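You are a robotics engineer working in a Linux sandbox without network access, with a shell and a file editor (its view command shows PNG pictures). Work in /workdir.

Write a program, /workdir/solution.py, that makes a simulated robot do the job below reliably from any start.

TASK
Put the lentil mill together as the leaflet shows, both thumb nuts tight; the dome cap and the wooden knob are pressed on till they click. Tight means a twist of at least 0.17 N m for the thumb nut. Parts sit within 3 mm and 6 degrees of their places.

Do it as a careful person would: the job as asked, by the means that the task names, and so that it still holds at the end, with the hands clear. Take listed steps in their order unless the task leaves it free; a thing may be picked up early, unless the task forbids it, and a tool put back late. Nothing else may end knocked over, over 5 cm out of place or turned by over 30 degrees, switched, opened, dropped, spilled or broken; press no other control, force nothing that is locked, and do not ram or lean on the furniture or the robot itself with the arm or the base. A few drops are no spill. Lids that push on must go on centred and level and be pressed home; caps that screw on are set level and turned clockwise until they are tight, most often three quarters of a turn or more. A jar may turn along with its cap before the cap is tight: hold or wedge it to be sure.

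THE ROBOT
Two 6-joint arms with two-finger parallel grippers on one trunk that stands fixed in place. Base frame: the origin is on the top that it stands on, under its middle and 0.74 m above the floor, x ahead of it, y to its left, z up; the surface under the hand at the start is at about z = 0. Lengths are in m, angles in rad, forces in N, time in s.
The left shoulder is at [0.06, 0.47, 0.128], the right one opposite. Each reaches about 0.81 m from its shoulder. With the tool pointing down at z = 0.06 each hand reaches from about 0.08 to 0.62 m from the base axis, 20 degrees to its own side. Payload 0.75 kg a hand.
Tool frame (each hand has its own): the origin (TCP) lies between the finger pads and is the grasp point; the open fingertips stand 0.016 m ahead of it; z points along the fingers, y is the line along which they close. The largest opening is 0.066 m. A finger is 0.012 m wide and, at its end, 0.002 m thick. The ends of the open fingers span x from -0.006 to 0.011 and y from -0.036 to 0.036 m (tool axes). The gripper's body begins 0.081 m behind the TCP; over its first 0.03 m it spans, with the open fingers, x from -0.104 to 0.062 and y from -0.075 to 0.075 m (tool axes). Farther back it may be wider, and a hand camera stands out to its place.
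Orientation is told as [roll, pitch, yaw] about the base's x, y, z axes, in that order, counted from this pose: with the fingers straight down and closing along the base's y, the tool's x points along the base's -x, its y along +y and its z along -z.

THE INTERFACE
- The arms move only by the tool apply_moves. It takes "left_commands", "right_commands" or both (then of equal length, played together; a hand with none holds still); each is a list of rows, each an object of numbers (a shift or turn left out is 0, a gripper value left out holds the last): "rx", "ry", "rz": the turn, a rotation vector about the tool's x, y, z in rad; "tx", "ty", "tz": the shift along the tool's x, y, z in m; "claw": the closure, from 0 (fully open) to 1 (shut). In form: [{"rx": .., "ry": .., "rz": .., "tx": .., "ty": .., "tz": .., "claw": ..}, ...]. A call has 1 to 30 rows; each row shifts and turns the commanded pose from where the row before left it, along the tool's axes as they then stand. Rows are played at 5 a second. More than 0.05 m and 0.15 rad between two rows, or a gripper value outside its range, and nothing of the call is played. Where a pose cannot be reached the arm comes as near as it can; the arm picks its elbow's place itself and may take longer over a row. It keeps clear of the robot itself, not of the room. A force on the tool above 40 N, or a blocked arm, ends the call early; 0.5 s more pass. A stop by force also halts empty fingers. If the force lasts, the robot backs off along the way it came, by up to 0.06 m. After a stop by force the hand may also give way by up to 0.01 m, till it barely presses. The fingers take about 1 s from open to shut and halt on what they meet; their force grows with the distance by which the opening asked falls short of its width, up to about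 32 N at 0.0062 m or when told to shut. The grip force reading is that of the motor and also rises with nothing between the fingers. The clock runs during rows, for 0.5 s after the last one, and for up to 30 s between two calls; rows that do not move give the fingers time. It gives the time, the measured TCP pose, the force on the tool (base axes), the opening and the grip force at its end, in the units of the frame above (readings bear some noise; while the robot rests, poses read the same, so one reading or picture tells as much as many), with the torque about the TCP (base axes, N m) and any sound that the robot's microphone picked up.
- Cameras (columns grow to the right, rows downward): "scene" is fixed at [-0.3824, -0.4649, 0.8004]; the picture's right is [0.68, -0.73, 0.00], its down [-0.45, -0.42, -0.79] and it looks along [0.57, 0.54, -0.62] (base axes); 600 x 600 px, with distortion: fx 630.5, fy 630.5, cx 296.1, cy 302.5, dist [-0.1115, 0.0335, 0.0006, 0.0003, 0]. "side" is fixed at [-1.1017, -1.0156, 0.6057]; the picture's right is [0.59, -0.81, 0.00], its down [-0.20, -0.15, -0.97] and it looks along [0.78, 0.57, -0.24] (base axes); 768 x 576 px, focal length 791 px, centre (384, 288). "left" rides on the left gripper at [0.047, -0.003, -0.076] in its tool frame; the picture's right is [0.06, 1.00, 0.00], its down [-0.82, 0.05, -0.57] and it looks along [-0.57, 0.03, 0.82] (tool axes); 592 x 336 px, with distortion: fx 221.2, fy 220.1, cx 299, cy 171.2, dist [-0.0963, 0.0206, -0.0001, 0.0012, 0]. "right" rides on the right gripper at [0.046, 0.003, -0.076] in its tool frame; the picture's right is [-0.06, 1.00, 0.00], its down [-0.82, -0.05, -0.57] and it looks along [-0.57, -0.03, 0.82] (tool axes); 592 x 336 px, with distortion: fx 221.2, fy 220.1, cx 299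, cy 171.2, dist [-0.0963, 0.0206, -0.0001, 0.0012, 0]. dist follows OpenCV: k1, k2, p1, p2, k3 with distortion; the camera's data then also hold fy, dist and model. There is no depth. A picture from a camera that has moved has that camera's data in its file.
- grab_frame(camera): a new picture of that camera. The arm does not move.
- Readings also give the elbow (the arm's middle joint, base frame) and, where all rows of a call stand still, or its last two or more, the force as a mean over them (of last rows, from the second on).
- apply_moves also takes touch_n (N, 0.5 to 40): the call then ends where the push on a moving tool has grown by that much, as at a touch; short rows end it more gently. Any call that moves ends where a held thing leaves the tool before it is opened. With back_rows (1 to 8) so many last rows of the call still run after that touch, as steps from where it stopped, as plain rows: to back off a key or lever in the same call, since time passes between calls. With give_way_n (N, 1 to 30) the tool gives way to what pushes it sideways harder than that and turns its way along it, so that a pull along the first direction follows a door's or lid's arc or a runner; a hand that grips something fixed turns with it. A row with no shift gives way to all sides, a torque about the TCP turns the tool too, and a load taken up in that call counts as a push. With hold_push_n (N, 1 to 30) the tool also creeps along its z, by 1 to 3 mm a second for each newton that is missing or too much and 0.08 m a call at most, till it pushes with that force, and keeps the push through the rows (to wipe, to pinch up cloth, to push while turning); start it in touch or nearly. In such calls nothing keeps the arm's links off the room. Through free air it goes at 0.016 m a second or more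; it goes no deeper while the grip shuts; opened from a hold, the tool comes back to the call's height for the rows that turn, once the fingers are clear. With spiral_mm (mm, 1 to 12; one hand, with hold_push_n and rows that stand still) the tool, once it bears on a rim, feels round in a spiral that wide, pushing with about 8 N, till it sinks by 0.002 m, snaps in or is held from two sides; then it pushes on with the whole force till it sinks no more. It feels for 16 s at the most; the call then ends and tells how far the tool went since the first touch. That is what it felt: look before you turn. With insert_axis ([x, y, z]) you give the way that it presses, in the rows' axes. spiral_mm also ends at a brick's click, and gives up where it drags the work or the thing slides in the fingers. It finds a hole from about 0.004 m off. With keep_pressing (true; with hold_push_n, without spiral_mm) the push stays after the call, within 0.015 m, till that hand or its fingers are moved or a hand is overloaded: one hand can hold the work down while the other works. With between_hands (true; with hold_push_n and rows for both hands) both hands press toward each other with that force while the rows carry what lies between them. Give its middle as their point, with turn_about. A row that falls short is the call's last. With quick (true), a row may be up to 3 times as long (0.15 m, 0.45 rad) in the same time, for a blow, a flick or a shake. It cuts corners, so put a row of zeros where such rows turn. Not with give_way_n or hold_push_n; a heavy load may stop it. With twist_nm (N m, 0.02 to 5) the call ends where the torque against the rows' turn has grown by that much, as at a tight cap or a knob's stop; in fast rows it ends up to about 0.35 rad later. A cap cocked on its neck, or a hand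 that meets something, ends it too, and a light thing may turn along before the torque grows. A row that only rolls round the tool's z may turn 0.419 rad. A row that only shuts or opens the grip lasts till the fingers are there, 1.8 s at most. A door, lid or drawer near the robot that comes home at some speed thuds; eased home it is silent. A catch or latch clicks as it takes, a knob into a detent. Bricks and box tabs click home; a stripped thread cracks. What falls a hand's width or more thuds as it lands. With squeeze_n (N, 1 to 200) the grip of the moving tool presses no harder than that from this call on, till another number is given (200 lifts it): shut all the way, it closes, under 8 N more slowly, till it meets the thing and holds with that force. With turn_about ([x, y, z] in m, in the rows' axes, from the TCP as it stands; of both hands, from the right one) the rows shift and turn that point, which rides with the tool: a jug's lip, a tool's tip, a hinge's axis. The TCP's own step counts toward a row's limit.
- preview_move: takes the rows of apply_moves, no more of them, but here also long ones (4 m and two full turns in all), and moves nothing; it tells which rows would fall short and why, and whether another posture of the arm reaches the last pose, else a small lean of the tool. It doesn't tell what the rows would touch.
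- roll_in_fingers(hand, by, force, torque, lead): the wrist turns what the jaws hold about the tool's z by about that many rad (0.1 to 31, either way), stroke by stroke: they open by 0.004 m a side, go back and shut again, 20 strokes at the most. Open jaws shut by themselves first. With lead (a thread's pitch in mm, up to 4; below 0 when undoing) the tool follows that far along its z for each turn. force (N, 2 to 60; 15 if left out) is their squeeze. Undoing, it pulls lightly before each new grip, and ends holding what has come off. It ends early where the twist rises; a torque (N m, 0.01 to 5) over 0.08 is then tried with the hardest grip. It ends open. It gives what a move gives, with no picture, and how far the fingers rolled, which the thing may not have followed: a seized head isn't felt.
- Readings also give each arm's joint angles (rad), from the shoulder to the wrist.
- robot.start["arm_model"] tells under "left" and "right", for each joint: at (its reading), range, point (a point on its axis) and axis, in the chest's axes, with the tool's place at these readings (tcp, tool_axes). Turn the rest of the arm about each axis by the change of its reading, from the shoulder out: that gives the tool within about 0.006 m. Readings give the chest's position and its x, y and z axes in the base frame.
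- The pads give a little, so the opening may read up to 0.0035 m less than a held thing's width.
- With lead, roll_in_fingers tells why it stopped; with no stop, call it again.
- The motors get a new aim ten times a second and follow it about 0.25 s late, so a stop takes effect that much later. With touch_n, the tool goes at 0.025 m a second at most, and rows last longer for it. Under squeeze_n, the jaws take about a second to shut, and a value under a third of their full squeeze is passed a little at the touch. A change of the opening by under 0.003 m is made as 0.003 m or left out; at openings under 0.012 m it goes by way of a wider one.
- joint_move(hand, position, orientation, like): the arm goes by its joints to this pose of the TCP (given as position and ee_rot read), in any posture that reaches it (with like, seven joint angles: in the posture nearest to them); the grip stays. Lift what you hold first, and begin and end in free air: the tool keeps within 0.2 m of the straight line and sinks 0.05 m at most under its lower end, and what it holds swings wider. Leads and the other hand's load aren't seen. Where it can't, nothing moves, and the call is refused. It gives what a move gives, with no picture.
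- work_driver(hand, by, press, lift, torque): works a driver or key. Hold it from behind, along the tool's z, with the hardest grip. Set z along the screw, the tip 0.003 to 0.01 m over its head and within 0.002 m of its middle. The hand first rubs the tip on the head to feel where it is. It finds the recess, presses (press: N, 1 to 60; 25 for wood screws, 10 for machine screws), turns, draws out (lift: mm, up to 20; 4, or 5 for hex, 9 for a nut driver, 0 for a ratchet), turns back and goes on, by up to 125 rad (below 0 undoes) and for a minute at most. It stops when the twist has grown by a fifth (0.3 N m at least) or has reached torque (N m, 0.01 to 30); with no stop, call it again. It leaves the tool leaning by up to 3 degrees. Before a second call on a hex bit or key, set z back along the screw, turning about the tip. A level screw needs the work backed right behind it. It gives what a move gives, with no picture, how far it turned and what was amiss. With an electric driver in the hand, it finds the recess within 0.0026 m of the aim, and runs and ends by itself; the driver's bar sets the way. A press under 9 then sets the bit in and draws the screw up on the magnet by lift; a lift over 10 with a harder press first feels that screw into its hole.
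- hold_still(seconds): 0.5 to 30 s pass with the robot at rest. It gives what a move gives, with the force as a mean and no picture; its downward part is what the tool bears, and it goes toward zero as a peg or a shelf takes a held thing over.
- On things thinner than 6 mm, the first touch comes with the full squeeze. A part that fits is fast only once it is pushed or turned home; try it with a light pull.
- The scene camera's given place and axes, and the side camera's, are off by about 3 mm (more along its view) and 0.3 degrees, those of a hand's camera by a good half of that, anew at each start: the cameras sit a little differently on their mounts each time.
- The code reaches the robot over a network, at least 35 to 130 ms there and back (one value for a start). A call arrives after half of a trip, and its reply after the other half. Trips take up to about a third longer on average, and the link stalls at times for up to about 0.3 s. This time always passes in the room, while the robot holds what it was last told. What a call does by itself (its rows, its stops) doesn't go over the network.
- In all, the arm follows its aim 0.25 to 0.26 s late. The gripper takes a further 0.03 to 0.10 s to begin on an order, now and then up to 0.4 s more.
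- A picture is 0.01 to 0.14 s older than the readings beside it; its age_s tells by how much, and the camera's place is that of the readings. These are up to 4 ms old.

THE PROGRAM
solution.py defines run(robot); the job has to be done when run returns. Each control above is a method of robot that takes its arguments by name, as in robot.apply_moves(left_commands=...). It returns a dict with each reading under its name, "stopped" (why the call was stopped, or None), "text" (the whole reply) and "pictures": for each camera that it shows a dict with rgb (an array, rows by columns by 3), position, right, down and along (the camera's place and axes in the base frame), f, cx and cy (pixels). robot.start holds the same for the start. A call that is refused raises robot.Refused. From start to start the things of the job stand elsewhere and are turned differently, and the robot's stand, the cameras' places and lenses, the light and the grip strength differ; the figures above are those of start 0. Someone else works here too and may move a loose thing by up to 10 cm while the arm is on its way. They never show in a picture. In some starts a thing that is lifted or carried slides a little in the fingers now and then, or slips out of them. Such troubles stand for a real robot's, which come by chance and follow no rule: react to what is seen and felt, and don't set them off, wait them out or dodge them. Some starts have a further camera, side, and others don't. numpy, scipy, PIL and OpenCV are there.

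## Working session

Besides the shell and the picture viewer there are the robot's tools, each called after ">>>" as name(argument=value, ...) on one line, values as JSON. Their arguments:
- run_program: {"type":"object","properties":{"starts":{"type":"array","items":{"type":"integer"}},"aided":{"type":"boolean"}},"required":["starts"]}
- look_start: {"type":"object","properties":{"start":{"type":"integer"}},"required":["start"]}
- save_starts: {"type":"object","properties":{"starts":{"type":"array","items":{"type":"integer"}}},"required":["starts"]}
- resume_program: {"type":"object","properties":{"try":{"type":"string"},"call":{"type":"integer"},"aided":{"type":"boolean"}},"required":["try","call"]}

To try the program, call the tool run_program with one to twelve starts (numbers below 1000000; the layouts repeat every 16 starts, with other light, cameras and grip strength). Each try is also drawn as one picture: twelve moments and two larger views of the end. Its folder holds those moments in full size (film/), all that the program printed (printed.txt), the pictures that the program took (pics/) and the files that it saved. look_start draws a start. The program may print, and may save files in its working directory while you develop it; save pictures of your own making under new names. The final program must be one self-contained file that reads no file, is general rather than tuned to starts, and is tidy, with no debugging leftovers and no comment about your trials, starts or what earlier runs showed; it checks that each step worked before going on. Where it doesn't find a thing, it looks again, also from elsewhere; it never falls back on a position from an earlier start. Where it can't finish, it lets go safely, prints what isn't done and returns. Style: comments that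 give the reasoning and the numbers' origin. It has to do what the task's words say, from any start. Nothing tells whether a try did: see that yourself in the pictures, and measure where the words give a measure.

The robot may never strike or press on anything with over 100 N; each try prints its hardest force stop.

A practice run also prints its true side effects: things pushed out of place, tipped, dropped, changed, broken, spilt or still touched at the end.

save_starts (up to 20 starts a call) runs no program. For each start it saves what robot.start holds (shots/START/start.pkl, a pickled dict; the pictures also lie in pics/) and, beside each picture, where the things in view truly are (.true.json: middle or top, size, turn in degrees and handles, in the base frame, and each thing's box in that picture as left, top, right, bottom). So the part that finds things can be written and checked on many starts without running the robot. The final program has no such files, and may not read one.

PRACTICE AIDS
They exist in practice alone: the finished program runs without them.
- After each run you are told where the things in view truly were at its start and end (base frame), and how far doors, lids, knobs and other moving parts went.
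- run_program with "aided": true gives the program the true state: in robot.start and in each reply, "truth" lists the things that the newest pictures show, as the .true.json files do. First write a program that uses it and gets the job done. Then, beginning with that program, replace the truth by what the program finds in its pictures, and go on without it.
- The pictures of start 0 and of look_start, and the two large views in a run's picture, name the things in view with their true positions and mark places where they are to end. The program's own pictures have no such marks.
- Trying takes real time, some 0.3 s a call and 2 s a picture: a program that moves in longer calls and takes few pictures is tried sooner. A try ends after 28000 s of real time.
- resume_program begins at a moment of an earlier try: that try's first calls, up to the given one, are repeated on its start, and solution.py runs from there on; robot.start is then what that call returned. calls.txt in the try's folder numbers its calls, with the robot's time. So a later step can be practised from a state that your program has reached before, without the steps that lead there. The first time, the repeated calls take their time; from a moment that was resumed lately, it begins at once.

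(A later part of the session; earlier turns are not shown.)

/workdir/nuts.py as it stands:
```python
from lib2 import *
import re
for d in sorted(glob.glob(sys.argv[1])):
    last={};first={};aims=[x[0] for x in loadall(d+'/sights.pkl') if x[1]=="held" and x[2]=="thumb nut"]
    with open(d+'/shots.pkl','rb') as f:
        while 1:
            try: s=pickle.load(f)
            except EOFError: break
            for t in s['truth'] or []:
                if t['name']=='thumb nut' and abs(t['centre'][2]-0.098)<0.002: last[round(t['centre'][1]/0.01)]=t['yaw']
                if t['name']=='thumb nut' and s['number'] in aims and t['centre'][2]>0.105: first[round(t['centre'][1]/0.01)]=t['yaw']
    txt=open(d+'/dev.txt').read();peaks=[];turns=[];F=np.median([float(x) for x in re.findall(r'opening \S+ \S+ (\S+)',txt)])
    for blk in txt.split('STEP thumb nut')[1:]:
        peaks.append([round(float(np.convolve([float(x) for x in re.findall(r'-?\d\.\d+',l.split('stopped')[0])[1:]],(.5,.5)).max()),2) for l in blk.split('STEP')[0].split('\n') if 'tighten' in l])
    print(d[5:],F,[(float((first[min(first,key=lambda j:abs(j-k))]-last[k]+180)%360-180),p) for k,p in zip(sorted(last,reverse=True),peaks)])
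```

>>> run_program(starts=[93,94,95,96,97,98,99,100,101,102,103,104], aided=true)

```text
start 93: the program ran to its end; ended at 1244 s after 671 calls; force stops 0; side effects: none; picture: runs/031_start93/film.png
truly, at the start (base frame, m): flour drawer middle [0.207, 0.171, 0.019], turned -62.0 degrees; spindle middle [0.463, -0.079, 0.059], turned -57.0 degrees; cone burr middle [0.416, -0.168, 0.01], turned -68.0 degrees; ring burr middle [0.234, 0.005, 0.01], turned 119.0 degrees; hopper middle [0.265, 0.299, 0.018], turned 9.0 degrees; spacer collar middle [0.155, -0.102, 0.005], turned -14.0 degrees; mill crank middle [0.337, -0.099, 0.013], turned 123.0 degrees; thumb nut middle [0.461, 0.373, 0.008], turned -56.0 degrees; thumb nut middle [0.49, 0.043, 0.008], turned 156.0 degrees; dome cap middle [0.265, -0.093, 0.007], turned -36.0 degrees; wooden knob middle [0.468, -0.154, 0.015], turned 17.0 degrees; spindle block middle [0.463, -0.079, 0.009], turned -57.0 degrees; red tape gun middle [0.364, -0.365, 0.029], turned 0.0 degrees; mill leaflet middle [0.625, 0.099, 0.133], turned -88.0 degrees; mung bean box middle [0.308, -0.491, 0.02], turned -88.0 degrees; wheat box middle [0.382, -0.491, 0.02], turned -92.0 degrees
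truly, at the end (base frame, m): flour drawer middle [0.326, 0.071, 0.027], turned -90.0 degrees; spindle middle [0.345, 0.07, 0.098], turned -92.0 degrees; cone burr middle [0.345, 0.07, 0.076], turned 178.0 degrees; ring burr middle [0.345, 0.07, 0.076], turned -90.0 degrees; hopper middle [0.346, 0.069, 0.104], turned 90.0 degrees; spacer collar middle [0.346, 0.069, 0.127], turned 124.0 degrees; mill crank middle [0.345, 0.038, 0.143], turned -92.0 degrees; thumb nut middle [0.345, 0.0, 0.098], turned -174.0 degrees; thumb nut middle [0.345, 0.14, 0.098], turned -128.0 degrees; dome cap middle [0.346, 0.069, 0.151], turned -4.0 degrees; wooden knob middle [0.344, 0.004, 0.155], turned 92.0 degrees; wheat box middle [0.382, -0.491, 0.02], turned -92.0 degrees; red tape gun middle [0.364, -0.365, 0.029], turned 0.0 degrees; mung bean box middle [0.308, -0.491, 0.02], turned -88.0 degrees; cress seed box middle [0.456, -0.491, 0.02], turned -94.0 degrees; red pepper tin middle [0.232, -0.491, 0.02], turned -90.0 degrees
truly, parts that move: brown carton left bottom flap turns from 90 (shut) to 0 (open) degrees: 0 at the start, 0 to 0 on the way, 0 at the end; brown carton left wall turns from 90 (shut) to 0 (open) degrees: 2 at the start, 2 to 2 on the way, 2 at the end
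The mill is put together.

start 94: the program ran to its end; ended at 1363 s after 735 calls; force stops 0; side effects: none; picture: runs/031_start94/film.png
truly, at the start (base frame, m): flour drawer middle [0.203, 0.27, 0.019], turned -90.0 degrees; spindle middle [0.463, -0.051, 0.059], turned -117.0 degrees; cone burr middle [0.223, -0.061, 0.01], turned 110.0 degrees; ring burr middle [0.2, 0.075, 0.01], turned -94.0 degrees; hopper middle [0.235, 0.433, 0.018], turned 85.0 degrees; spacer collar middle [0.228, 0.169, 0.005], turned 51.0 degrees; mill crank middle [0.526, -0.17, 0.013], turned -148.0 degrees; thumb nut middle [0.331, 0.279, 0.008], turned 68.0 degrees; thumb nut middle [0.416, 0.387, 0.008], turned 79.0 degrees; dome cap middle [0.196, -0.162, 0.007], turned -5.0 degrees; wooden knob middle [0.272, -0.214, 0.015], turned -91.0 degrees; spindle block middle [0.463, -0.051, 0.009], turned -117.0 degrees; mill leaflet middle [0.621, 0.153, 0.133], turned -87.0 degrees; red tape gun middle [0.364, -0.315, 0.029], turned 0.0 degrees
truly, at the end (base frame, m): flour drawer middle [0.326, 0.119, 0.027], turned -90.0 degrees; cone burr middle [0.345, 0.12, 0.076], turned 91.0 degrees; ring burr middle [0.345, 0.12, 0.076], turned -90.0 degrees; hopper middle [0.346, 0.12, 0.104], turned 90.0 degrees; spacer collar middle [0.346, 0.12, 0.127], turned -8.0 degrees; mill crank middle [0.346, 0.088, 0.143], turned -89.0 degrees; thumb nut middle [0.345, 0.05, 0.098], turned -25.0 degrees; thumb nut middle [0.345, 0.19, 0.098], turned -12.0 degrees; dome cap middle [0.346, 0.12, 0.151], turned -65.0 degrees; wooden knob middle [0.347, 0.055, 0.155], turned -152.0 degrees; wheat box middle [0.382, -0.441, 0.02], turned -92.0 degrees; mung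 bean box middle [0.308, -0.441, 0.02], turned -88.0 degrees; cress seed box middle [0.456, -0.441, 0.02], turned -94.0 degrees; red tape gun middle [0.364, -0.315, 0.029], turned 0.0 degrees; brown carton left wall middle [0.35, -0.595, 0.011], turned to 2.0 degrees (shut 90.0, open 0.0); brown carton left top flap middle [0.443, -0.595, 0.011], turned to 0.0 degrees (shut 90.0, open 0.0)
truly, parts that move: brown carton left wall turns from 90 (shut) to 0 (open) degrees: 2 at the start, 2 to 2 on the way, 2 at the end; brown carton left top flap turns from 90 (shut) to 0 (open) degrees: 0 at the start, 0 to 0 on the way, 0 at the end
Mishap with the thumb nut: stopped in row 5 (left hand): the held thing left the tool
The mill is put together.

start 95: the program ran to its end; ended at 1168 s after 645 calls; force stops 0; side effects: none; picture: runs/031_start95/film.png
truly, at the start (base frame, m): flour drawer middle [0.21, 0.224, 0.019], turned 2.0 degrees; spindle middle [0.395, -0.07, 0.059], turned -86.0 degrees; cone burr middle [0.376, 0.238, 0.01], turned 65.0 degrees; ring burr middle [0.089, -0.069, 0.01], turned 1.0 degrees; hopper middle [0.273, 0.387, 0.018], turned -97.0 degrees; spacer collar middle [0.167, 0.073, 0.005], turned 146.0 degrees; mill crank middle [0.376, -0.219, 0.013], turned -143.0 degrees; thumb nut middle [0.44, 0.353, 0.008], turned -31.0 degrees; thumb nut middle [0.17, 0.135, 0.008], turned -49.0 degrees; dome cap middle [0.542, -0.195, 0.007], turned 44.0 degrees; wooden knob middle [0.309, -0.148, 0.015], turned -154.0 degrees; spindle block middle [0.395, -0.07, 0.009], turned -86.0 degrees; mill leaflet middle [0.595, 0.098, 0.133], turned -87.0 degrees; red tape gun middle [0.364, -0.365, 0.029], turned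 0.0 degrees
truly, at the end (base frame, m): flour drawer middle [0.326, 0.07, 0.027], turned -91.0 degrees; spindle middle [0.345, 0.07, 0.098], turned -90.0 degrees; cone burr middle [0.345, 0.07, 0.076], turned 90.0 degrees; ring burr middle [0.345, 0.07, 0.076], turned 90.0 degrees; hopper middle [0.346, 0.069, 0.104], turned -90.0 degrees; spacer collar middle [0.346, 0.069, 0.127], turned 100.0 degrees; mill crank middle [0.345, 0.038, 0.143], turned -91.0 degrees; thumb nut middle [0.345, 0.0, 0.098], turned -150.0 degrees; thumb nut middle [0.345, 0.14, 0.098], turned -135.0 degrees; dome cap middle [0.346, 0.07, 0.151], turned -167.0 degrees; wooden knob middle [0.345, 0.005, 0.155], turned -62.0 degrees; wheat box middle [0.382, -0.491, 0.02], turned -92.0 degrees; red tape gun middle [0.364, -0.365, 0.029], turned 0.0 degrees; mung bean box middle [0.308, -0.491, 0.02], turned -88.0 degrees; cress seed box middle [0.456, -0.491, 0.02], turned -94.0 degrees; red pepper tin middle [0.232, -0.491, 0.02], turned -90.0 degrees
The mill is put together.

start 96: the program ran to its end; ended at 1150 s after 617 calls; force stops 0; side effects: none; picture: runs/031_start96/film.png
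truly, at the start (base frame, m): flour drawer middle [0.232, 0.301, 0.019], turned 39.0 degrees; spindle middle [0.405, -0.025, 0.059], turned -88.0 degrees; cone burr middle [0.136, -0.068, 0.01], turned 87.0 degrees; ring burr middle [0.275, -0.045, 0.01], turned 70.0 degrees; hopper middle [0.475, 0.406, 0.018], turned -176.0 degrees; spacer collar middle [0.122, -0.147, 0.005], turned 171.0 degrees; mill crank middle [0.164, 0.097, 0.013], turned 18.0 degrees; thumb nut middle [0.208, 0.186, 0.008], turned -146.0 degrees; thumb nut middle [0.363, 0.484, 0.008], turned 163.0 degrees; dome cap middle [0.396, -0.205, 0.007], turned -145.0 degrees; wooden knob middle [0.357, -0.094, 0.015], turned -97.0 degrees; mung bean box middle [0.308, -0.441, 0.02], turned -88.0 degrees; red pepper tin middle [0.232, -0.441, 0.02], turned -90.0 degrees; wheat box middle [0.382, -0.441, 0.02], turned -92.0 degrees; brown carton left bottom flap middle [0.258, -0.595, 0.011], turned to 0.0 degrees (shut 90.0, open 0.0); brown carton left wall middle [0.35, -0.595, 0.011], turned to 2.0 degrees (shut 90.0, open 0.0)
truly, at the end (base frame, m): flour drawer middle [0.326, 0.119, 0.027], turned -90.0 degrees; spindle middle [0.345, 0.12, 0.098], turned -88.0 degrees; cone burr middle [0.345, 0.12, 0.076], turned -180.0 degrees; ring burr middle [0.345, 0.12, 0.076], turned 90.0 degrees; hopper middle [0.346, 0.119, 0.104], turned -90.0 degrees; spacer collar middle [0.346, 0.119, 0.127], turned -159.0 degrees; mill crank middle [0.347, 0.088, 0.143], turned -89.0 degrees; thumb nut middle [0.345, 0.19, 0.098], turned 126.0 degrees; thumb nut middle [0.345, 0.05, 0.098], turned 72.0 degrees; dome cap middle [0.346, 0.119, 0.151], turned 36.0 degrees; wooden knob middle [0.347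, 0.054, 0.155], turned -101.0 degrees; wheat box middle [0.382, -0.441, 0.02], turned -92.0 degrees; mung bean box middle [0.308, -0.441, 0.02], turned -88.0 degrees; cress seed box middle [0.456, -0.441, 0.02], turned -94.0 degrees; red tape gun middle [0.364, -0.315, 0.029], turned 0.0 degrees; red pepper tin middle [0.232, -0.441, 0.02], turned -90.0 degrees
truly, parts that move: brown carton left bottom flap turns from 90 (shut) to 0 (open) degrees: 0 at the start, 0 to 0 on the way, 0 at the end; brown carton left wall turns from 90 (shut) to 0 (open) degrees: 2 at the start, 2 to 2 on the way, 2 at the end
The mill is put together.

start 97: the program ran to its end; ended at 1313 s after 720 calls; force stops 0; side effects: none; picture: runs/031_start97/film.png
truly, at the start (base frame, m): flour drawer middle [0.366, 0.301, 0.019], turned -83.0 degrees; spindle middle [0.416, -0.093, 0.059], turned -100.0 degrees; cone burr middle [0.396, -0.167, 0.01], turned 67.0 degrees; ring burr middle [0.181, -0.051, 0.01], turned -142.0 degrees; hopper middle [0.371, 0.438, 0.018], turned 14.0 degrees; spacer collar middle [0.225, 0.045, 0.005], turned -36.0 degrees; mill crank middle [0.283, -0.086, 0.013], turned 12.0 degrees; thumb nut middle [0.204, 0.242, 0.008], turned 60.0 degrees; thumb nut middle [0.195, 0.146, 0.008], turned -59.0 degrees; dome cap middle [0.143, -0.131, 0.007], turned -61.0 degrees; wooden knob middle [0.263, -0.221, 0.015], turned -156.0 degrees; spindle block middle [0.416, -0.093, 0.009], turned -100.0 degrees; mill leaflet middle [0.587, 0.139, 0.133], turned -91.0 degrees; red tape gun middle [0.364, -0.365, 0.029], turned 0.0 degrees
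truly, at the end (base frame, m): flour drawer middle [0.326, 0.069, 0.027], turned -90.0 degrees; spindle middle [0.345, 0.069, 0.098], turned -88.0 degrees; cone burr middle [0.345, 0.07, 0.076], turned 2.0 degrees; ring burr middle [0.345, 0.07, 0.076], turned -90.0 degrees; hopper middle [0.345, 0.069, 0.104], turned 90.0 degrees; spacer collar middle [0.345, 0.069, 0.127], turned -114.0 degrees; mill crank middle [0.344, 0.037, 0.143], turned -90.0 degrees; thumb nut middle [0.345, 0.0, 0.098], turned -7.0 degrees; thumb nut middle [0.345, 0.14, 0.098], turned -138.0 degrees; dome cap middle [0.344, 0.068, 0.152], turned 45.0 degrees; wooden knob middle [0.344, 0.003, 0.155], turned 142.0 degrees; wheat box middle [0.382, -0.491, 0.02], turned -92.0 degrees; red tape gun middle [0.364, -0.365, 0.029], turned 0.0 degrees; mung bean box middle [0.308, -0.491, 0.02], turned -88.0 degrees; cress seed box middle [0.456, -0.491, 0.02], turned -94.0 degrees; red pepper tin middle [0.232, -0.491, 0.02], turned -90.0 degrees
truly, parts that move: brown carton left wall turns from 90 (shut) to 0 (open) degrees: 2 at the start, 2 to 2 on the way, 2 at the end
Mishap with the cone burr: stopped in row 6 (left hand): the held thing left the tool
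Mishap with the wooden knob: the knob does not go onto its pin
The mill is put together.

start 98: the program ran to its end; ended at 1237 s after 688 calls; force stops 0; side effects: none; picture: runs/031_start98/film.png
truly, at the start (base frame, m): flour drawer middle [0.192, 0.134, 0.019], turned 3.0 degrees; spindle middle [0.377, -0.127, 0.059], turned -111.0 degrees; cone burr middle [0.268, -0.084, 0.01], turned 51.0 degrees; ring burr middle [0.184, 0.007, 0.01], turned -34.0 degrees; hopper middle [0.254, 0.346, 0.018], turned 147.0 degrees; spacer collar middle [0.429, 0.126, 0.005], turned 83.0 degrees; mill crank middle [0.24, -0.241, 0.013], turned 168.0 degrees; thumb nut middle [0.428, 0.193, 0.008], turned -164.0 degrees; thumb nut middle [0.382, 0.242, 0.008], turned -101.0 degrees; dome cap middle [0.271, -0.131, 0.007], turned -1.0 degrees; wooden knob middle [0.395, -0.251, 0.015], turned 77.0 degrees; spindle block middle [0.377, -0.127, 0.009], turned -111.0 degrees; mill leaflet middle [0.591, 0.018, 0.133], turned -98.0 degrees; red tape gun middle [0.364, -0.365, 0.029], turned 0.0 degrees
truly, at the end (base frame, m): flour drawer middle [0.326, 0.069, 0.027], turned -90.0 degrees; spindle middle [0.345, 0.07, 0.098], turned -89.0 degrees; cone burr middle [0.345, 0.07, 0.076], turned -89.0 degrees; ring burr middle [0.344, 0.07, 0.076], turned 90.0 degrees; hopper middle [0.345, 0.07, 0.104], turned 90.0 degrees; spacer collar middle [0.345, 0.07, 0.127], turned 25.0 degrees; mill crank middle [0.346, 0.038, 0.143], turned -90.0 degrees; thumb nut middle [0.345, 0.14, 0.098], turned 111.0 degrees; thumb nut middle [0.345, 0.0, 0.098], turned 148.0 degrees; dome cap middle [0.345, 0.069, 0.151], turned 31.0 degrees; wooden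 knob middle [0.346, 0.004, 0.155], turned 168.0 degrees; wheat box middle [0.382, -0.491, 0.02], turned -92.0 degrees; red tape gun middle [0.364, -0.365, 0.029], turned 0.0 degrees; mung bean box middle [0.308, -0.491, 0.02], turned -88.0 degrees; cress seed box middle [0.456, -0.491, 0.02], turned -94.0 degrees; brown carton left wall middle [0.35, -0.645, 0.011], turned to 2.0 degrees (shut 90.0, open 0.0)
truly, parts that move: brown carton left bottom flap turns from 90 (shut) to 0 (open) degrees: 0 at the start, 0 to 0 on the way, 0 at the end; brown carton left wall turns from 90 (shut) to 0 (open) degrees: 2 at the start, 2 to 2 on the way, 2 at the end
Mishap with the ring burr: the ring burr does not go all the way down
The mill is put together.

start 99: the program ran to its end; ended at 1281 s after 692 calls; force stops 0; side effects: none; picture: runs/031_start99/film.png
truly, at the start (base frame, m): flour drawer middle [0.236, 0.251, 0.019], turned -106.0 degrees; spindle middle [0.288, -0.087, 0.059], turned -88.0 degrees; cone burr middle [0.23, 0.014, 0.01], turned 3.0 degrees; ring burr middle [0.33, -0.258, 0.01], turned 80.0 degrees; hopper middle [0.412, 0.326, 0.018], turned 1.0 degrees; spacer collar middle [0.47, -0.198, 0.005], turned -4.0 degrees; mill crank middle [0.185, 0.074, 0.013], turned 95.0 degrees; thumb nut middle [0.45, 0.204, 0.008], turned 112.0 degrees; thumb nut middle [0.462, 0.132, 0.008], turned -93.0 degrees; dome cap middle [0.392, -0.076, 0.007], turned -164.0 degrees; wooden knob middle [0.239, -0.156, 0.015], turned -104.0 degrees; spindle block middle [0.288, -0.087, 0.009], turned -88.0 degrees; mill leaflet middle [0.61, 0.014, 0.133], turned -90.0 degrees; red tape gun middle [0.364, -0.365, 0.029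], turned 0.0 degrees
truly, at the end (base frame, m): flour drawer middle [0.326, 0.069, 0.027], turned -90.0 degrees; spindle middle [0.345, 0.07, 0.098], turned -91.0 degrees; cone burr middle [0.345, 0.07, 0.076], turned -92.0 degrees; ring burr middle [0.345, 0.07, 0.076], turned 90.0 degrees; hopper middle [0.345, 0.07, 0.104], turned 90.0 degrees; spacer collar middle [0.345, 0.07, 0.127], turned -166.0 degrees; mill crank middle [0.344, 0.037, 0.143], turned -91.0 degrees; thumb nut middle [0.345, 0.0, 0.098], turned 16.0 degrees; thumb nut middle [0.345, 0.14, 0.098], turned -178.0 degrees; dome cap middle [0.345, 0.069, 0.151], turned 93.0 degrees; wooden knob middle [0.344, 0.004, 0.155], turned -10.0 degrees; wheat box middle [0.382, -0.491, 0.02], turned -92.0 degrees; red tape gun middle [0.364, -0.365, 0.029], turned 0.0 degrees; mung bean box middle [0.308, -0.491, 0.02], turned -88.0 degrees; cress seed box middle [0.456, -0.491, 0.02], turned -94.0 degrees; red pepper tin middle [0.232, -0.491, 0.02], turned -90.0 degrees
Mishap with the dome cap: a pose is out of reach
The mill is put together.

start 100: the program ran to its end; ended at 1189 s after 619 calls; force stops 0; side effects: none; picture: runs/031_start100/film.png
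truly, at the start (base frame, m): flour drawer middle [0.212, 0.166, 0.019], turned -168.0 degrees; spindle middle [0.436, -0.083, 0.059], turned -107.0 degrees; cone burr middle [0.136, 0.05, 0.01], turned -53.0 degrees; ring burr middle [0.255, -0.099, 0.01], turned -169.0 degrees; hopper middle [0.238, 0.349, 0.018], turned -34.0 degrees; spacer collar middle [0.375, -0.27, 0.005], turned -171.0 degrees; mill crank middle [0.148, -0.16, 0.013], turned 92.0 degrees; thumb nut middle [0.447, 0.194, 0.008], turned 62.0 degrees; thumb nut middle [0.242, 0.062, 0.008], turned 110.0 degrees; dome cap middle [0.449, 0.135, 0.007], turned 3.0 degrees; wooden knob middle [0.318, -0.072, 0.015], turned -24.0 degrees; spindle block middle [0.436, -0.083, 0.009], turned -107.0 degrees; mill leaflet middle [0.584, 0.121, 0.133], turned -89.0 degrees; red tape gun middle [0.364, -0.365, 0.029], turned 0.0 degrees
truly, at the end (base frame, m): flour drawer middle [0.326, 0.071, 0.027], turned -90.0 degrees; spindle middle [0.345, 0.07, 0.098], turned -88.0 degrees; cone burr middle [0.346, 0.07, 0.076], turned -178.0 degrees; ring burr middle [0.345, 0.07, 0.076], turned -90.0 degrees; hopper middle [0.345, 0.07, 0.104], turned -90.0 degrees; spacer collar middle [0.345, 0.07, 0.127], turned -6.0 degrees; mill crank middle [0.347, 0.038, 0.143], turned -88.0 degrees; thumb nut middle [0.345, 0.0, 0.098], turned 10.0 degrees; thumb nut middle [0.345, 0.14, 0.098], turned 38.0 degrees; dome cap middle [0.346, 0.07, 0.151], turned -56.0 degrees; wooden knob middle [0.348, 0.005, 0.155], turned -10.0 degrees; wheat box middle [0.382, -0.491, 0.02], turned -92.0 degrees; red tape gun middle [0.364, -0.365, 0.029], turned 0.0 degrees; mung bean box middle [0.308, -0.491, 0.02], turned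 -88.0 degrees; cress seed box middle [0.456, -0.491, 0.02], turned -94.0 degrees; red pepper tin middle [0.232, -0.491, 0.02], turned -90.0 degrees
Mishap with the flour drawer: the thumb nut is not where it was
The mill is put together.

start 101: the program ran to its end; ended at 1192 s after 644 calls; force stops 0; side effects: none; picture: runs/031_start101/film.png
truly, at the start (base frame, m): flour drawer middle [0.187, 0.189, 0.019], turned -106.0 degrees; spindle middle [0.404, -0.115, 0.059], turned -63.0 degrees; cone burr middle [0.438, 0.117, 0.01], turned 85.0 degrees; ring burr middle [0.097, 0.025, 0.01], turned -84.0 degrees; hopper middle [0.339, 0.375, 0.018], turned -124.0 degrees; spacer collar middle [0.249, -0.02, 0.005], turned 177.0 degrees; mill crank middle [0.293, -0.204, 0.013], turned 92.0 degrees; thumb nut middle [0.288, 0.225, 0.008], turned 163.0 degrees; thumb nut middle [0.195, -0.012, 0.008], turned -151.0 degrees; dome cap middle [0.527, -0.212, 0.007], turned 142.0 degrees; wooden knob middle [0.357, -0.213, 0.015], turned -6.0 degrees; spindle block middle [0.404, -0.115, 0.009], turned -63.0 degrees; red tape gun middle [0.364, -0.365, 0.029], turned 0.0 degrees; mill leaflet middle [0.62, 0.122, 0.133], turned -89.0 degrees
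truly, at the end (base frame, m): flour drawer middle [0.326, 0.069, 0.027], turned -90.0 degrees; spindle middle [0.345, 0.07, 0.098], turned -90.0 degrees; cone burr middle [0.345, 0.07, 0.076], turned 0.0 degrees; ring burr middle [0.346, 0.07, 0.076], turned 90.0 degrees; hopper middle [0.346, 0.069, 0.104], turned -90.0 degrees; spacer collar middle [0.346, 0.069, 0.127], turned 132.0 degrees; mill crank middle [0.346, 0.038, 0.143], turned -90.0 degrees; thumb nut middle [0.345, 0.0, 0.098], turned 72.0 degrees; thumb nut middle [0.345, 0.14, 0.098], turned -12.0 degrees; dome cap middle [0.346, 0.069, 0.151], turned 7.0 degrees; wooden knob middle [0.346, 0.005, 0.155], turned 10.0 degrees; wheat box middle [0.382, -0.491, 0.02], turned -92.0 degrees; red tape gun middle [0.364, -0.365, 0.029], turned 0.0 degrees; mung bean box middle [0.308, -0.491, 0.02], turned -88.0 degrees; cress seed box middle [0.456, -0.491, 0.02], turned -94.0 degrees; red pepper tin middle [0.232, -0.491, 0.02], turned -90.0 degrees
The mill is put together.

start 102: the program ran to its end; ended at 1243 s after 702 calls; force stops 0; side effects: none; picture: runs/031_start102/film.png
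truly, at the start (base frame, m): flour drawer middle [0.188, 0.213, 0.019], turned 44.0 degrees; spindle middle [0.446, -0.087, 0.059], turned -110.0 degrees; cone burr middle [0.29, -0.204, 0.01], turned 121.0 degrees; ring burr middle [0.213, -0.078, 0.01], turned -31.0 degrees; hopper middle [0.458, 0.378, 0.018], turned -100.0 degrees; spacer collar middle [0.235, -0.195, 0.005], turned 108.0 degrees; mill crank middle [0.435, -0.242, 0.013], turned -90.0 degrees; thumb nut middle [0.191, 0.327, 0.008], turned 25.0 degrees; thumb nut middle [0.205, 0.008, 0.008], turned 106.0 degrees; dome cap middle [0.215, -0.152, 0.007], turned 60.0 degrees; wooden knob middle [0.451, 0.03, 0.015], turned 7.0 degrees; spindle block middle [0.446, -0.087, 0.009], turned -110.0 degrees; mill leaflet middle [0.616, 0.02, 0.133], turned -89.0 degrees; red tape gun middle [0.364, -0.365, 0.029], turned 0.0 degrees
truly, at the end (base frame, m): flour drawer middle [0.326, 0.069, 0.027], turned -90.0 degrees; spindle middle [0.345, 0.069, 0.098], turned -89.0 degrees; cone burr middle [0.345, 0.07, 0.076], turned -179.0 degrees; ring burr middle [0.346, 0.07, 0.076], turned 90.0 degrees; hopper middle [0.345, 0.069, 0.104], turned -90.0 degrees; spacer collar middle [0.345, 0.069, 0.127], turned -51.0 degrees; mill crank middle [0.346, 0.037, 0.143], turned -90.0 degrees; thumb nut middle [0.345, 0.0, 0.098], turned -64.0 degrees; thumb nut middle [0.345, 0.14, 0.098], turned 26.0 degrees; dome cap middle [0.345, 0.068, 0.152], turned 93.0 degrees; wooden knob middle [0.346, 0.003, 0.155], turned -66.0 degrees; wheat box middle [0.382, -0.491, 0.02], turned -92.0 degrees; red tape gun middle [0.364, -0.365, 0.029], turned 0.0 degrees; mung bean box middle [0.308, -0.491, 0.02],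 turned -88.0 degrees; cress seed box middle [0.456, -0.491, 0.02], turned -94.0 degrees; brown carton left wall middle [0.35, -0.645, 0.011], turned to 2.0 degrees (shut 90.0, open 0.0)
truly, parts that move: brown carton left wall turns from 90 (shut) to 0 (open) degrees: 2 at the start, 2 to 2 on the way, 2 at the end; brown carton left bottom flap turns from 90 (shut) to 0 (open) degrees: 0 at the start, 0 to 0 on the way, 0 at the end
Mishap with the flour drawer: the flour drawer is not where it was
The mill is put together.

start 103: the program ran to its end; ended at 1419 s after 744 calls; force stops 0; side effects: none; picture: runs/031_start103/film.png
truly, at the start (base frame, m): flour drawer middle [0.208, 0.161, 0.019], turned -161.0 degrees; spindle middle [0.389, -0.097, 0.059], turned -123.0 degrees; cone burr middle [0.439, 0.088, 0.01], turned -171.0 degrees; ring burr middle [0.205, 0.034, 0.01], turned -83.0 degrees; hopper middle [0.342, 0.331, 0.018], turned -4.0 degrees; spacer collar middle [0.264, -0.253, 0.005], turned -138.0 degrees; mill crank middle [0.383, -0.239, 0.013], turned -29.0 degrees; thumb nut middle [0.324, 0.438, 0.008], turned -154.0 degrees; thumb nut middle [0.396, 0.225, 0.008], turned -39.0 degrees; dome cap middle [0.295, -0.112, 0.007], turned -172.0 degrees; wooden knob middle [0.052, -0.12, 0.015], turned -25.0 degrees; spindle block middle [0.389, -0.097, 0.009], turned -123.0 degrees; mill leaflet middle [0.604, 0.087, 0.133], turned -84.0 degrees; red tape gun middle [0.364, -0.365, 0.029], turned 0.0 degrees
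truly, at the end (base frame, m): flour drawer middle [0.326, 0.069, 0.027], turned -90.0 degrees; spindle middle [0.346, 0.07, 0.098], turned -92.0 degrees; cone burr middle [0.345, 0.07, 0.076], turned 87.0 degrees; ring burr middle [0.346, 0.07, 0.076], turned 90.0 degrees; hopper middle [0.346, 0.07, 0.104], turned 90.0 degrees; spacer collar middle [0.345, 0.069, 0.128], turned -5.0 degrees; mill crank middle [0.345, 0.037, 0.143], turned -92.0 degrees; thumb nut middle [0.345, 0.14, 0.098], turned 116.0 degrees; thumb nut middle [0.345, 0.0, 0.098], turned -115.0 degrees; dome cap middle [0.346, 0.069, 0.152], turned -146.0 degrees; wooden knob middle [0.343, 0.004, 0.154], turned -83.0 degrees; wheat box middle [0.382, -0.491, 0.02], turned -92.0 degrees; mung bean box middle [0.308, -0.491, 0.02], turned -88.0 degrees; red tape gun middle [0.364, -0.365, 0.029], turned 0.0 degrees; cress seed box middle [0.456, -0.491, 0.02], turned -94.0 degrees; red pepper tin middle [0.232, -0.491, 0.02], turned -90.0 degrees
Mishap with the dome cap: the cap does not click
Mishap with the wooden knob: the crank is not where the knob belongs
The mill is put together.

start 104: the program ran to its end; ended at 1025 s after 582 calls; force stops 0; side effects: none; picture: runs/031_start104/film.png
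truly, at the start (base frame, m): flour drawer middle [0.158, 0.227, 0.019], turned -49.0 degrees; spindle middle [0.307, -0.009, 0.059], turned -108.0 degrees; cone burr middle [0.454, 0.055, 0.01], turned -156.0 degrees; ring burr middle [0.449, 0.17, 0.01], turned 155.0 degrees; hopper middle [0.231, 0.397, 0.018], turned -133.0 degrees; spacer collar middle [0.412, -0.138, 0.005], turned -126.0 degrees; mill crank middle [0.207, -0.014, 0.013], turned -5.0 degrees; thumb nut middle [0.37, 0.372, 0.008], turned -115.0 degrees; thumb nut middle [0.478, 0.26, 0.008], turned -65.0 degrees; dome cap middle [0.206, -0.118, 0.007], turned -128.0 degrees; wooden knob middle [0.181, 0.122, 0.015], turned -169.0 degrees; mung bean box middle [0.308, -0.391, 0.02], turned -88.0 degrees; red pepper tin middle [0.232, -0.391, 0.02], turned -90.0 degrees; brown carton left bottom flap middle [0.258, -0.545, 0.011], turned to 0.0 degrees (shut 90.0, open 0.0); wheat box middle [0.382, -0.391, 0.02], turned -92.0 degrees; brown carton left wall middle [0.35, -0.545, 0.011], turned to 2.0 degrees (shut 90.0, open 0.0)
truly, at the end (base frame, m): flour drawer middle [0.326, 0.171, 0.027], turned -90.0 degrees; spindle middle [0.345, 0.17, 0.098], turned 1.0 degrees; cone burr middle [0.345, 0.17, 0.076], turned -180.0 degrees; ring burr middle [0.345, 0.17, 0.076], turned 90.0 degrees; hopper middle [0.344, 0.17, 0.104], turned -90.0 degrees; spacer collar middle [0.345, 0.17, 0.127], turned -35.0 degrees; mill crank middle [0.345, 0.138, 0.143], turned -89.0 degrees; thumb nut middle [0.345, 0.24, 0.098], turned 159.0 degrees; thumb nut middle [0.345, 0.1, 0.098], turned -154.0 degrees; dome cap middle [0.345, 0.17, 0.151], turned -52.0 degrees; wooden knob middle [0.345, 0.105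, 0.155], turned 146.0 degrees; wheat box middle [0.382, -0.391, 0.02], turned -92.0 degrees; mung bean box middle [0.308, -0.391, 0.02], turned -88.0 degrees; cress seed box middle [0.456, -0.391, 0.02], turned -94.0 degrees; brown carton left wall middle [0.35, -0.545, 0.011], turned to 2.0 degrees (shut 90.0, open 0.0); brown carton left top flap middle [0.442, -0.545, 0.011], turned to 0.0 degrees (shut 90.0, open 0.0)
truly, parts that move: brown carton left bottom flap turns from 90 (shut) to 0 (open) degrees: 0 at the start, 0 to 0 on the way, 0 at the end; brown carton left wall turns from 90 (shut) to 0 (open) degrees: 2 at the start, 2 to 2 on the way, 2 at the end; brown carton left top flap turns from 90 (shut) to 0 (open) degrees: 0 at the start, 0 to 0 on the way, 0 at the end
The mill is put together.
```

```bash
cd /workdir && export PYTHONPATH=/workdir:$PYTHONPATH OPENBLAS_NUM_THREADS=1 && sed -i 's/round(float(np.convolve(\(.*\),(.5,.5)).max()),2) for l/max(\1) for l/' nuts.py && python3 nuts.py 'runs/031*'; grep -h "tighten" runs/031*/dev.txt | cut -c1-110 | head -60; grep -c SLID runs/031*/dev.txt | tr '\n' ' '
```

```text
031_start100 33.1 [(28.0, [0.34]), (26.0, [0.29, 0.38])]
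031_start101 28.85 [(27.0, [0.32, 0.32]), (28.0, [0.35, 0.33])]
031_start102 28.0 [(20.0, [0.18, 0.27, 0.21]), (27.0, [0.1, 0.33, 0.26])]
031_start103 33.1 [(29.0, [0.44]), (31.0, [0.39])]
031_start104 32.8 [(26.0, [0.37]), (29.0, [0.24, 0.42])]
031_start93 32.0 [(28.0, [0.31]), (27.0, [0.36])]
031_start94 32.9 [(32.0, [0.31, 0.39]), (30.0, [0.42, 0.4])]
031_start95 25.0 [(24.0, [0.25, 0.21]), (28.0, [0.31, 0.28])]
031_start96 32.1 [(28.0, [0.44]), (30.0, [0.38])]
031_start97 33.0 [(25.0, [0.31]), (22.0, [0.25, 0.32])]
031_start98 29.9 [(27.0, [0.26, 0.4]), (46.0, [0.24, 0.36])]
031_start99 28.1 [(26.0, [0.29]), (23.0, [0.18, 0.24, 0.25])]
   tighten 0.09 0.00 0.06 0.28 0.34 
   tighten 0.07 0.00 0.29 0.19 
   tighten 0.07 0.00 0.38 
   tighten 0.09 0.00 0.32 0.10 
   tighten 0.08 0.00 0.32 0.06 
   tighten 0.085 0.00 0.11 0.35 0.05 
   tighten 0.09 0.00 -0.04 0.33 0.25 
   tighten 0.09 0.00 0.18 0.03 
   tighten 0.09 0.00 0.27 0.00 
   tighten 0.09 0.00 0.21 -0.02 
   tighten 0.085 0.00 0.10 -0.04 
   tighten 0.085 0.00 0.14 0.09 0.17 0.33 
   tighten 0.08 0.00 0.14 0.26 0.09 
   tighten 0.09 0.00 0.17 0.44 
   tighten 0.09 0.00 0.09 0.35 0.39 
   tighten 0.11 0.00 0.01 0.29 0.37 
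   tighten 0.095 0.00 0.24 0.12 
   tighten 0.1 0.00 0.42 
   tighten 0.1 0.00 0.30 0.31 
   tighten 0.09 0.00 0.30 0.36 
   tighten 0.1 0.00 0.31 0.07 
   tighten 0.1 0.00 0.39 
   tighten 0.11 0.00 0.42 
   tighten 0.11 0.00 0.40 
   tighten 0.095 0.00 0.17 0.25 0.23 0.11 
   tighten 0.1 0.00 0.14 0.16 0.21 0.05 
   tighten 0.11 0.00 0.03 0.22 0.31 0.18 
   tighten 0.11 0.00 0.14 -0.01 0.28 0.15 
   tighten 0.08 0.00 0.23 0.44 
   tighten 0.09 0.00 0.17 0.36 0.38 
   tighten 0.09 0.00 0.15 0.26 0.31 
   tighten 0.1 0.00 0.15 0.22 0.25 0.01 
   tighten 0.1 0.00 0.11 0.09 0.32 -0.02 
   tighten 0.095 0.00 0.14 0.26 -0.01 
   tighten 0.1 0.00 0.13 0.17 0.40 
   tighten 0.1 0.00 0.23 0.24 0.12 
   tighten 0.1 0.00 0.10 0.36 0.22 
   tighten 0.085 0.00 -0.01 0.29 0.29 
   tighten 0.095 0.00 0.18 -0.02 
   tighten 0.09 0.00 0.24 0.03 
   tighten 0.095 0.00 0.25 0.07 
runs/031_start100/dev.txt:1 runs/031_start101/dev.txt:0 runs/031_start102/dev.txt:1 runs/031_start103/dev.txt:2 runs/031_start104/dev.txt:3 runs/031_start93/dev.txt:3 runs/031_start94/dev.txt:4 runs/031_start95/dev.txt:2 runs/031_start96/dev.txt:1 runs/031_start97/dev.txt:2 runs/031_start98/dev.txt:5 runs/031_start99/dev.txt:5 
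```

```bash
cd /workdir && for s in 94 97 98 99 103; do echo == $s; grep -B9 -A6 TROUBLE runs/031_start$s/dev.txt | grep -v CHECK | cut -c1-190; done
```

```text
== 94
STEP thumb nut loose 1 439.0
  plan thumb nut 0.098 [array([ 0., 45.]), array([  0. , -60.2])]
   #55 loose 0.72 146 [334.1 278.7   0.7] 0  T[331, 279, 8] 68 0
   arrive [ 2.  -0.4  0.9] [-3.6 -2.1 -1.6]
   arrive [ 1.  -1.6  0.5] [0.  2.7 5.4]
   arrive [-1.4  0.4  0.7] [-0.5  1.8 -0.5]
   opening 22.0 23.7 33.1
   #56 held 0.75 87 [333.5 279.4   0.9] 0 [ 0.3 -0.  -0.1  0.2 -0.6 -1.6] T[330, 280, 8] 67 0
   !! stopped in row 5 (left hand): the held thing left the tool; the commanded pose is now the measured one
TROUBLE stopped in row 5 (left hand): the held thing left the tool; the commanded pose is now the measured one ['advance:2802', 'fetch:2711', 'take:2171', 'glide:1115', 'play:1057']
ROUND thumb nut held 2 454.4
   DROPPED thumb nut [336.9 276.2  35.4]
   search 0 ['thumb nut'] []
   tour left [320. 300.] 29.669 31.344
   search 1 [] [('thumb nut', 73, 19, 100), ('thumb nut', 71, 46, -99)]
   search 2 [] [('thumb nut', 78, 97, 100), ('thumb nut', 71, 46, -99)]
== 97
ROUND cone burr loose 2 358.3
  plan cone burr 1.994 [array([  0. , -15.1]), array([  0. , -75.3])]
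   #44 loose 0.72 147 [218.8  40.1   1.2] 60  T[221, 38, 10] 60 0
   arrive [ 0.7 -1.7  1.3] [ 0.4 -0.   2.3]
   arrive [-0.  -0.2  0.7] [-7.  -1.2 -0.2]
   opening 27.7 28.3 33.2
   #45 held 0.66 119 [218.7  41.2   1.5] 60 [ 0.5 -0.4 -0.3 -0.1 -0.1  8. ] T[221, 40, 10] 60 0
   !! stopped in row 6 (left hand): the held thing left the tool; the commanded pose is now the measured one
TROUBLE stopped in row 6 (left hand): the held thing left the tool; the commanded pose is now the measured one ['advance:2802', 'fetch:2711', 'take:2171', 'glide:1115', 'play:1057']
ROUND cone burr held 3 379.3
   DROPPED cone burr [219.1  39.8  32.1]
   search 0 ['cone burr'] []
   tour left [200.  60.] 30.07 30.031
   search 1 [] [('cone burr', 81, 45, 100)]
   search 2 [] [('cone burr', 74, 128, 100)]
--
   settle 0 [ 1.4 -0.9  1.7]
   settle 1 [-1.5  0.5  3.2]
   settle 2 [ 1.  -1.2  2.2]
   settle 3 [-1.3 -1.5  0.3]
   over [ 1.2  1.7 16.  -3.9 -3.1 -1.1]
   dipped [ 2.4  0.6 11.5  1.  -3.5 -0.8] [-4.3  7.  -0.7] 
   sunk 1.5 [  3.4  -1.3   8.4 -11.7 -10.3   5.4] [  7.4 -11.3   5.6] 
   #106 crank 0.79 119 [ 0.4 -0.5  0.3 49.8  0.2 23.8] 
   knob on 8.143 1.349
TROUBLE the knob does not go onto its pin ['advance:2793', 'seat_part:2718', 'set_knob:2593']
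ROUND wooden knob held 4 1199.9
   #107 held 0.75 117 [347.8   4.8 152.7] -60 [ 0.  -0.  -0.1  0.3 -0.3 -2.1] T[350, 4, 167] 143 0
   #108 held 0.77 117 [222.6 200.7  24.5] -60 [ 0.   0.  -0.1  0.   0.5 -0. ] T[223, 199, 39] 143 1
   set down [ 0.2 -0.1  0.2 -1.8  1.   3.2]
   #109 crank 0.64 358 [ 0.5 -0.4 -0.3 -7.5 -0.1 28.1] 
== 98
   dipped [ 1.4 -0.5  6.5 -0.7 -0.8 -2.8] [-3.1  2.5  4.6] 
   felt  since the first touch: [-0.0013, 0.0, -0.0036] | stopped in row 5 (left hand): it sank and bears again, or is held from two sides; the commanded pose is now the measured one
   SLID 0.292
   turned 0.727 0.727 32
   #60 held 0.59 248 [342.   67.9  69.5] -180 [  -1.3   -0.    -0.6    0.4 -118.4   -5.2] T[346, 70, 79] 90 6
   wiggle 0 [   1.4   -0.4    3.7  -16.7 -104.4   -4.7] [ 1.5 -2.2  1.5]
   sunk -3.0 [ -0.2  -0.5   4.2 -15.  -11.6  -0.5] [-7.6 10.  -2.6] 
   turned 0.688 0.688 32
   #61 held 0.6 243 [340.6  67.9  70.3] -180 [-0.   0.  -0.1  0.9 -1.2  0.1] T[345, 70, 80] 90 1
TROUBLE the ring burr does not go all the way down ['advance:2793', 'seat_part:2718', 'slide_down:2329']
ROUND ring burr held 3 448.7
   turned 0.654 0.654 32
   #62 held 0.57 251 [341.5  67.8  71.1] -180 [ 0.  -0.  -0.   0.3  0.1 -0.1] T[346, 70, 81] 90 1
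   turned 0.607 0.607 32
   #63 held 0.68 286 [204.6 -22.2  31.6] 121 [-0.2  0.1  0.4 -0.8 -2.3 -1.2] T[210, -21, 41] 30 0
   set down [-1.  -1.1 -0.3 -1.6  2.2 -4.2]
== 99
   #85 held 0.53 219 [347.6  70.3 134.1] -89 [  0.1   0.6   2.2   2.3 -77.7  18.4] T[346, 37, 143] -89 6
STEP dome cap loose 1 1076.1
  shift dome cap right [0. 0. 6.] 0.017 0.035 0.189 [220.  40.]
   #86 loose 0.69 105 [394.5 -73.6  -0.7] 0  T[392, -76, 7] -164 0
   arrive [0.6 0.4 0.5] [-4.1 -0.   1.2]
   opening 15.9 17.0 27.9
   SLID 0.224
   #87 held 0.4 62 [397.4 -61.1 -14. ] 0 [ -11.2    0.7   13.5    1.5 -501.6    6.7] T[391, -76, 7] -163 0
TROUBLE a pose is out of reach ['advance:2802', 'fetch:2707', 'shift:2663', 'set_down:2186', 'travel:1431', 'need:1034']
ROUND dome cap held 2 1091.2
   #88 held 0.41 60 [398.  -60.8  13. ] 0 [-0.   0.1 -0.   0.   0.   0.9] T[391, -75, 34] -163 0
   #89 held 0.44 62 [182.8 -37.9  33.4] 0 [-0.2 -0.2  0.1 -0.1  0.  -2.5] T[179, -41, 58] -166 28
   set down [-0.   0.7  3.6  3.7  1.4  2.5]
  plan dome cap 0.661 [array([11.5, -0.1]), array([  11.5, -104.7])]
   #90 loose 0.77 76 [178.2 -46.8  -0.7] 0  T[175, -47, 7] -160 0
== 103
   dipped [ 0.7 -2.8  8.  -8.8 -2.8 -2.1] [-1.1 -0.2  6.1] 
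   felt  since the first touch: [0.0035, -0.0041, -0.0062] | stopped in row 5 (left hand): it sank and bears again, or is held from two sides; the commanded pose is now the measured one
   pressed 8 [  5.4  -8.    2.  -24.2 -15.5   3.2] [ 0.9 -1.4  1.3] 
   felt  since the first touch: [-0.0012, -0.003, -0.0027]
   pressed 14 [  6.  -13.9  -1.2 -64.7 -34.5  -5.9] [-5.3  4.4 11. ] 
   felt  since the first touch: [0.0092, -0.0053, -0.0265] | stopped in row 5 (left hand): it sank and bears again, or is held from two sides; the commanded pose is now the measured one
   pressed 20 [ 14.9 -19.3 -27.9 -63.3 -36.6   1.2] [ 2.6 -3.9  5. ] 
   felt  since the first touch: [-0.004, 0.0008, -0.0058] | stopped in row 5 (left hand): it sank and bears again, or is held from two sides; the commanded pose is now the measured one
   pressed 26 [  12.   -19.9  -33.6 -145.6  -90.    -0.5] [-0.2  1.2 -1.6] 
TROUBLE the cap does not click ['advance:2793', 'seat_part:2718', 'press_on:2582']
ROUND dome cap held 3 1128.2
   #92 held 0.0 0 [359.1  46.9 113.8] 0 [-0.  0. -0. -0.  0. -0.] T[356, 50, 123] -180 33
   SLID 0.205
   #93 held 0.54 49 [222.7 156.4  25.8] 0 [ -1.3   0.2   3.4  -0.3 542.9   1. ] T[219, 160, 38] -176 43
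   set down [  -2.7    1.5   -0.3 -471.4 -273.5   -6.4]
   search 0 ['dome cap'] []
--
   arrive [ 0.4 -1.8  2.1] [-4.4  2.3  4. ]
   arrive [0.3 1.  0.2] [ 0.5 -5.   2.8]
   opening 25.1 26.6 33.1
   #106 held 0.56 117 [199.9  80.7   0.1] -62 [ 0.3  0.4  0.7 -0.4 -1.7 38.1] T[198, 82, 15] -86 0
ROUND wooden knob held 3 1245.8
   #107 held 0.67 120 [344.    4.7 169.6] -60 [-0.3 -0.1  0.5 -0.4 -4.6  3.8] T[342, 7, 184] -84 0
   #107 aim 0.64 74 [ 0.2 -0.1 -0.   0.   0.3  0.4] 
   #107 crank 0.3 213 [  0.1   0.3   0.2  -4.2   0.2 162.3] 
TROUBLE the crank is not where the knob belongs ['advance:2793', 'lower:2285', 'take_aim:2255']
ROUND wooden knob held 4 1250.0
   #108 held 0.68 121 [344.4   4.4 169.4] -60 [-0.1 -0.   0.2 -0.2 -3.2  1.6] T[342, 6, 184] -84 0
   #109 held 0.68 120 [221.6 199.5  24. ] -60 [-0.   0.1  0.1  0.3 -1.8 -1.9] T[219, 201, 39] -84 1
   set down [ 1.   0.   0.2 -2.6 -0.7  3.9]
   #110 crank 0.57 276 [    1.     -0.5     0.4    -4.1     5.2 -1735.2] 
```

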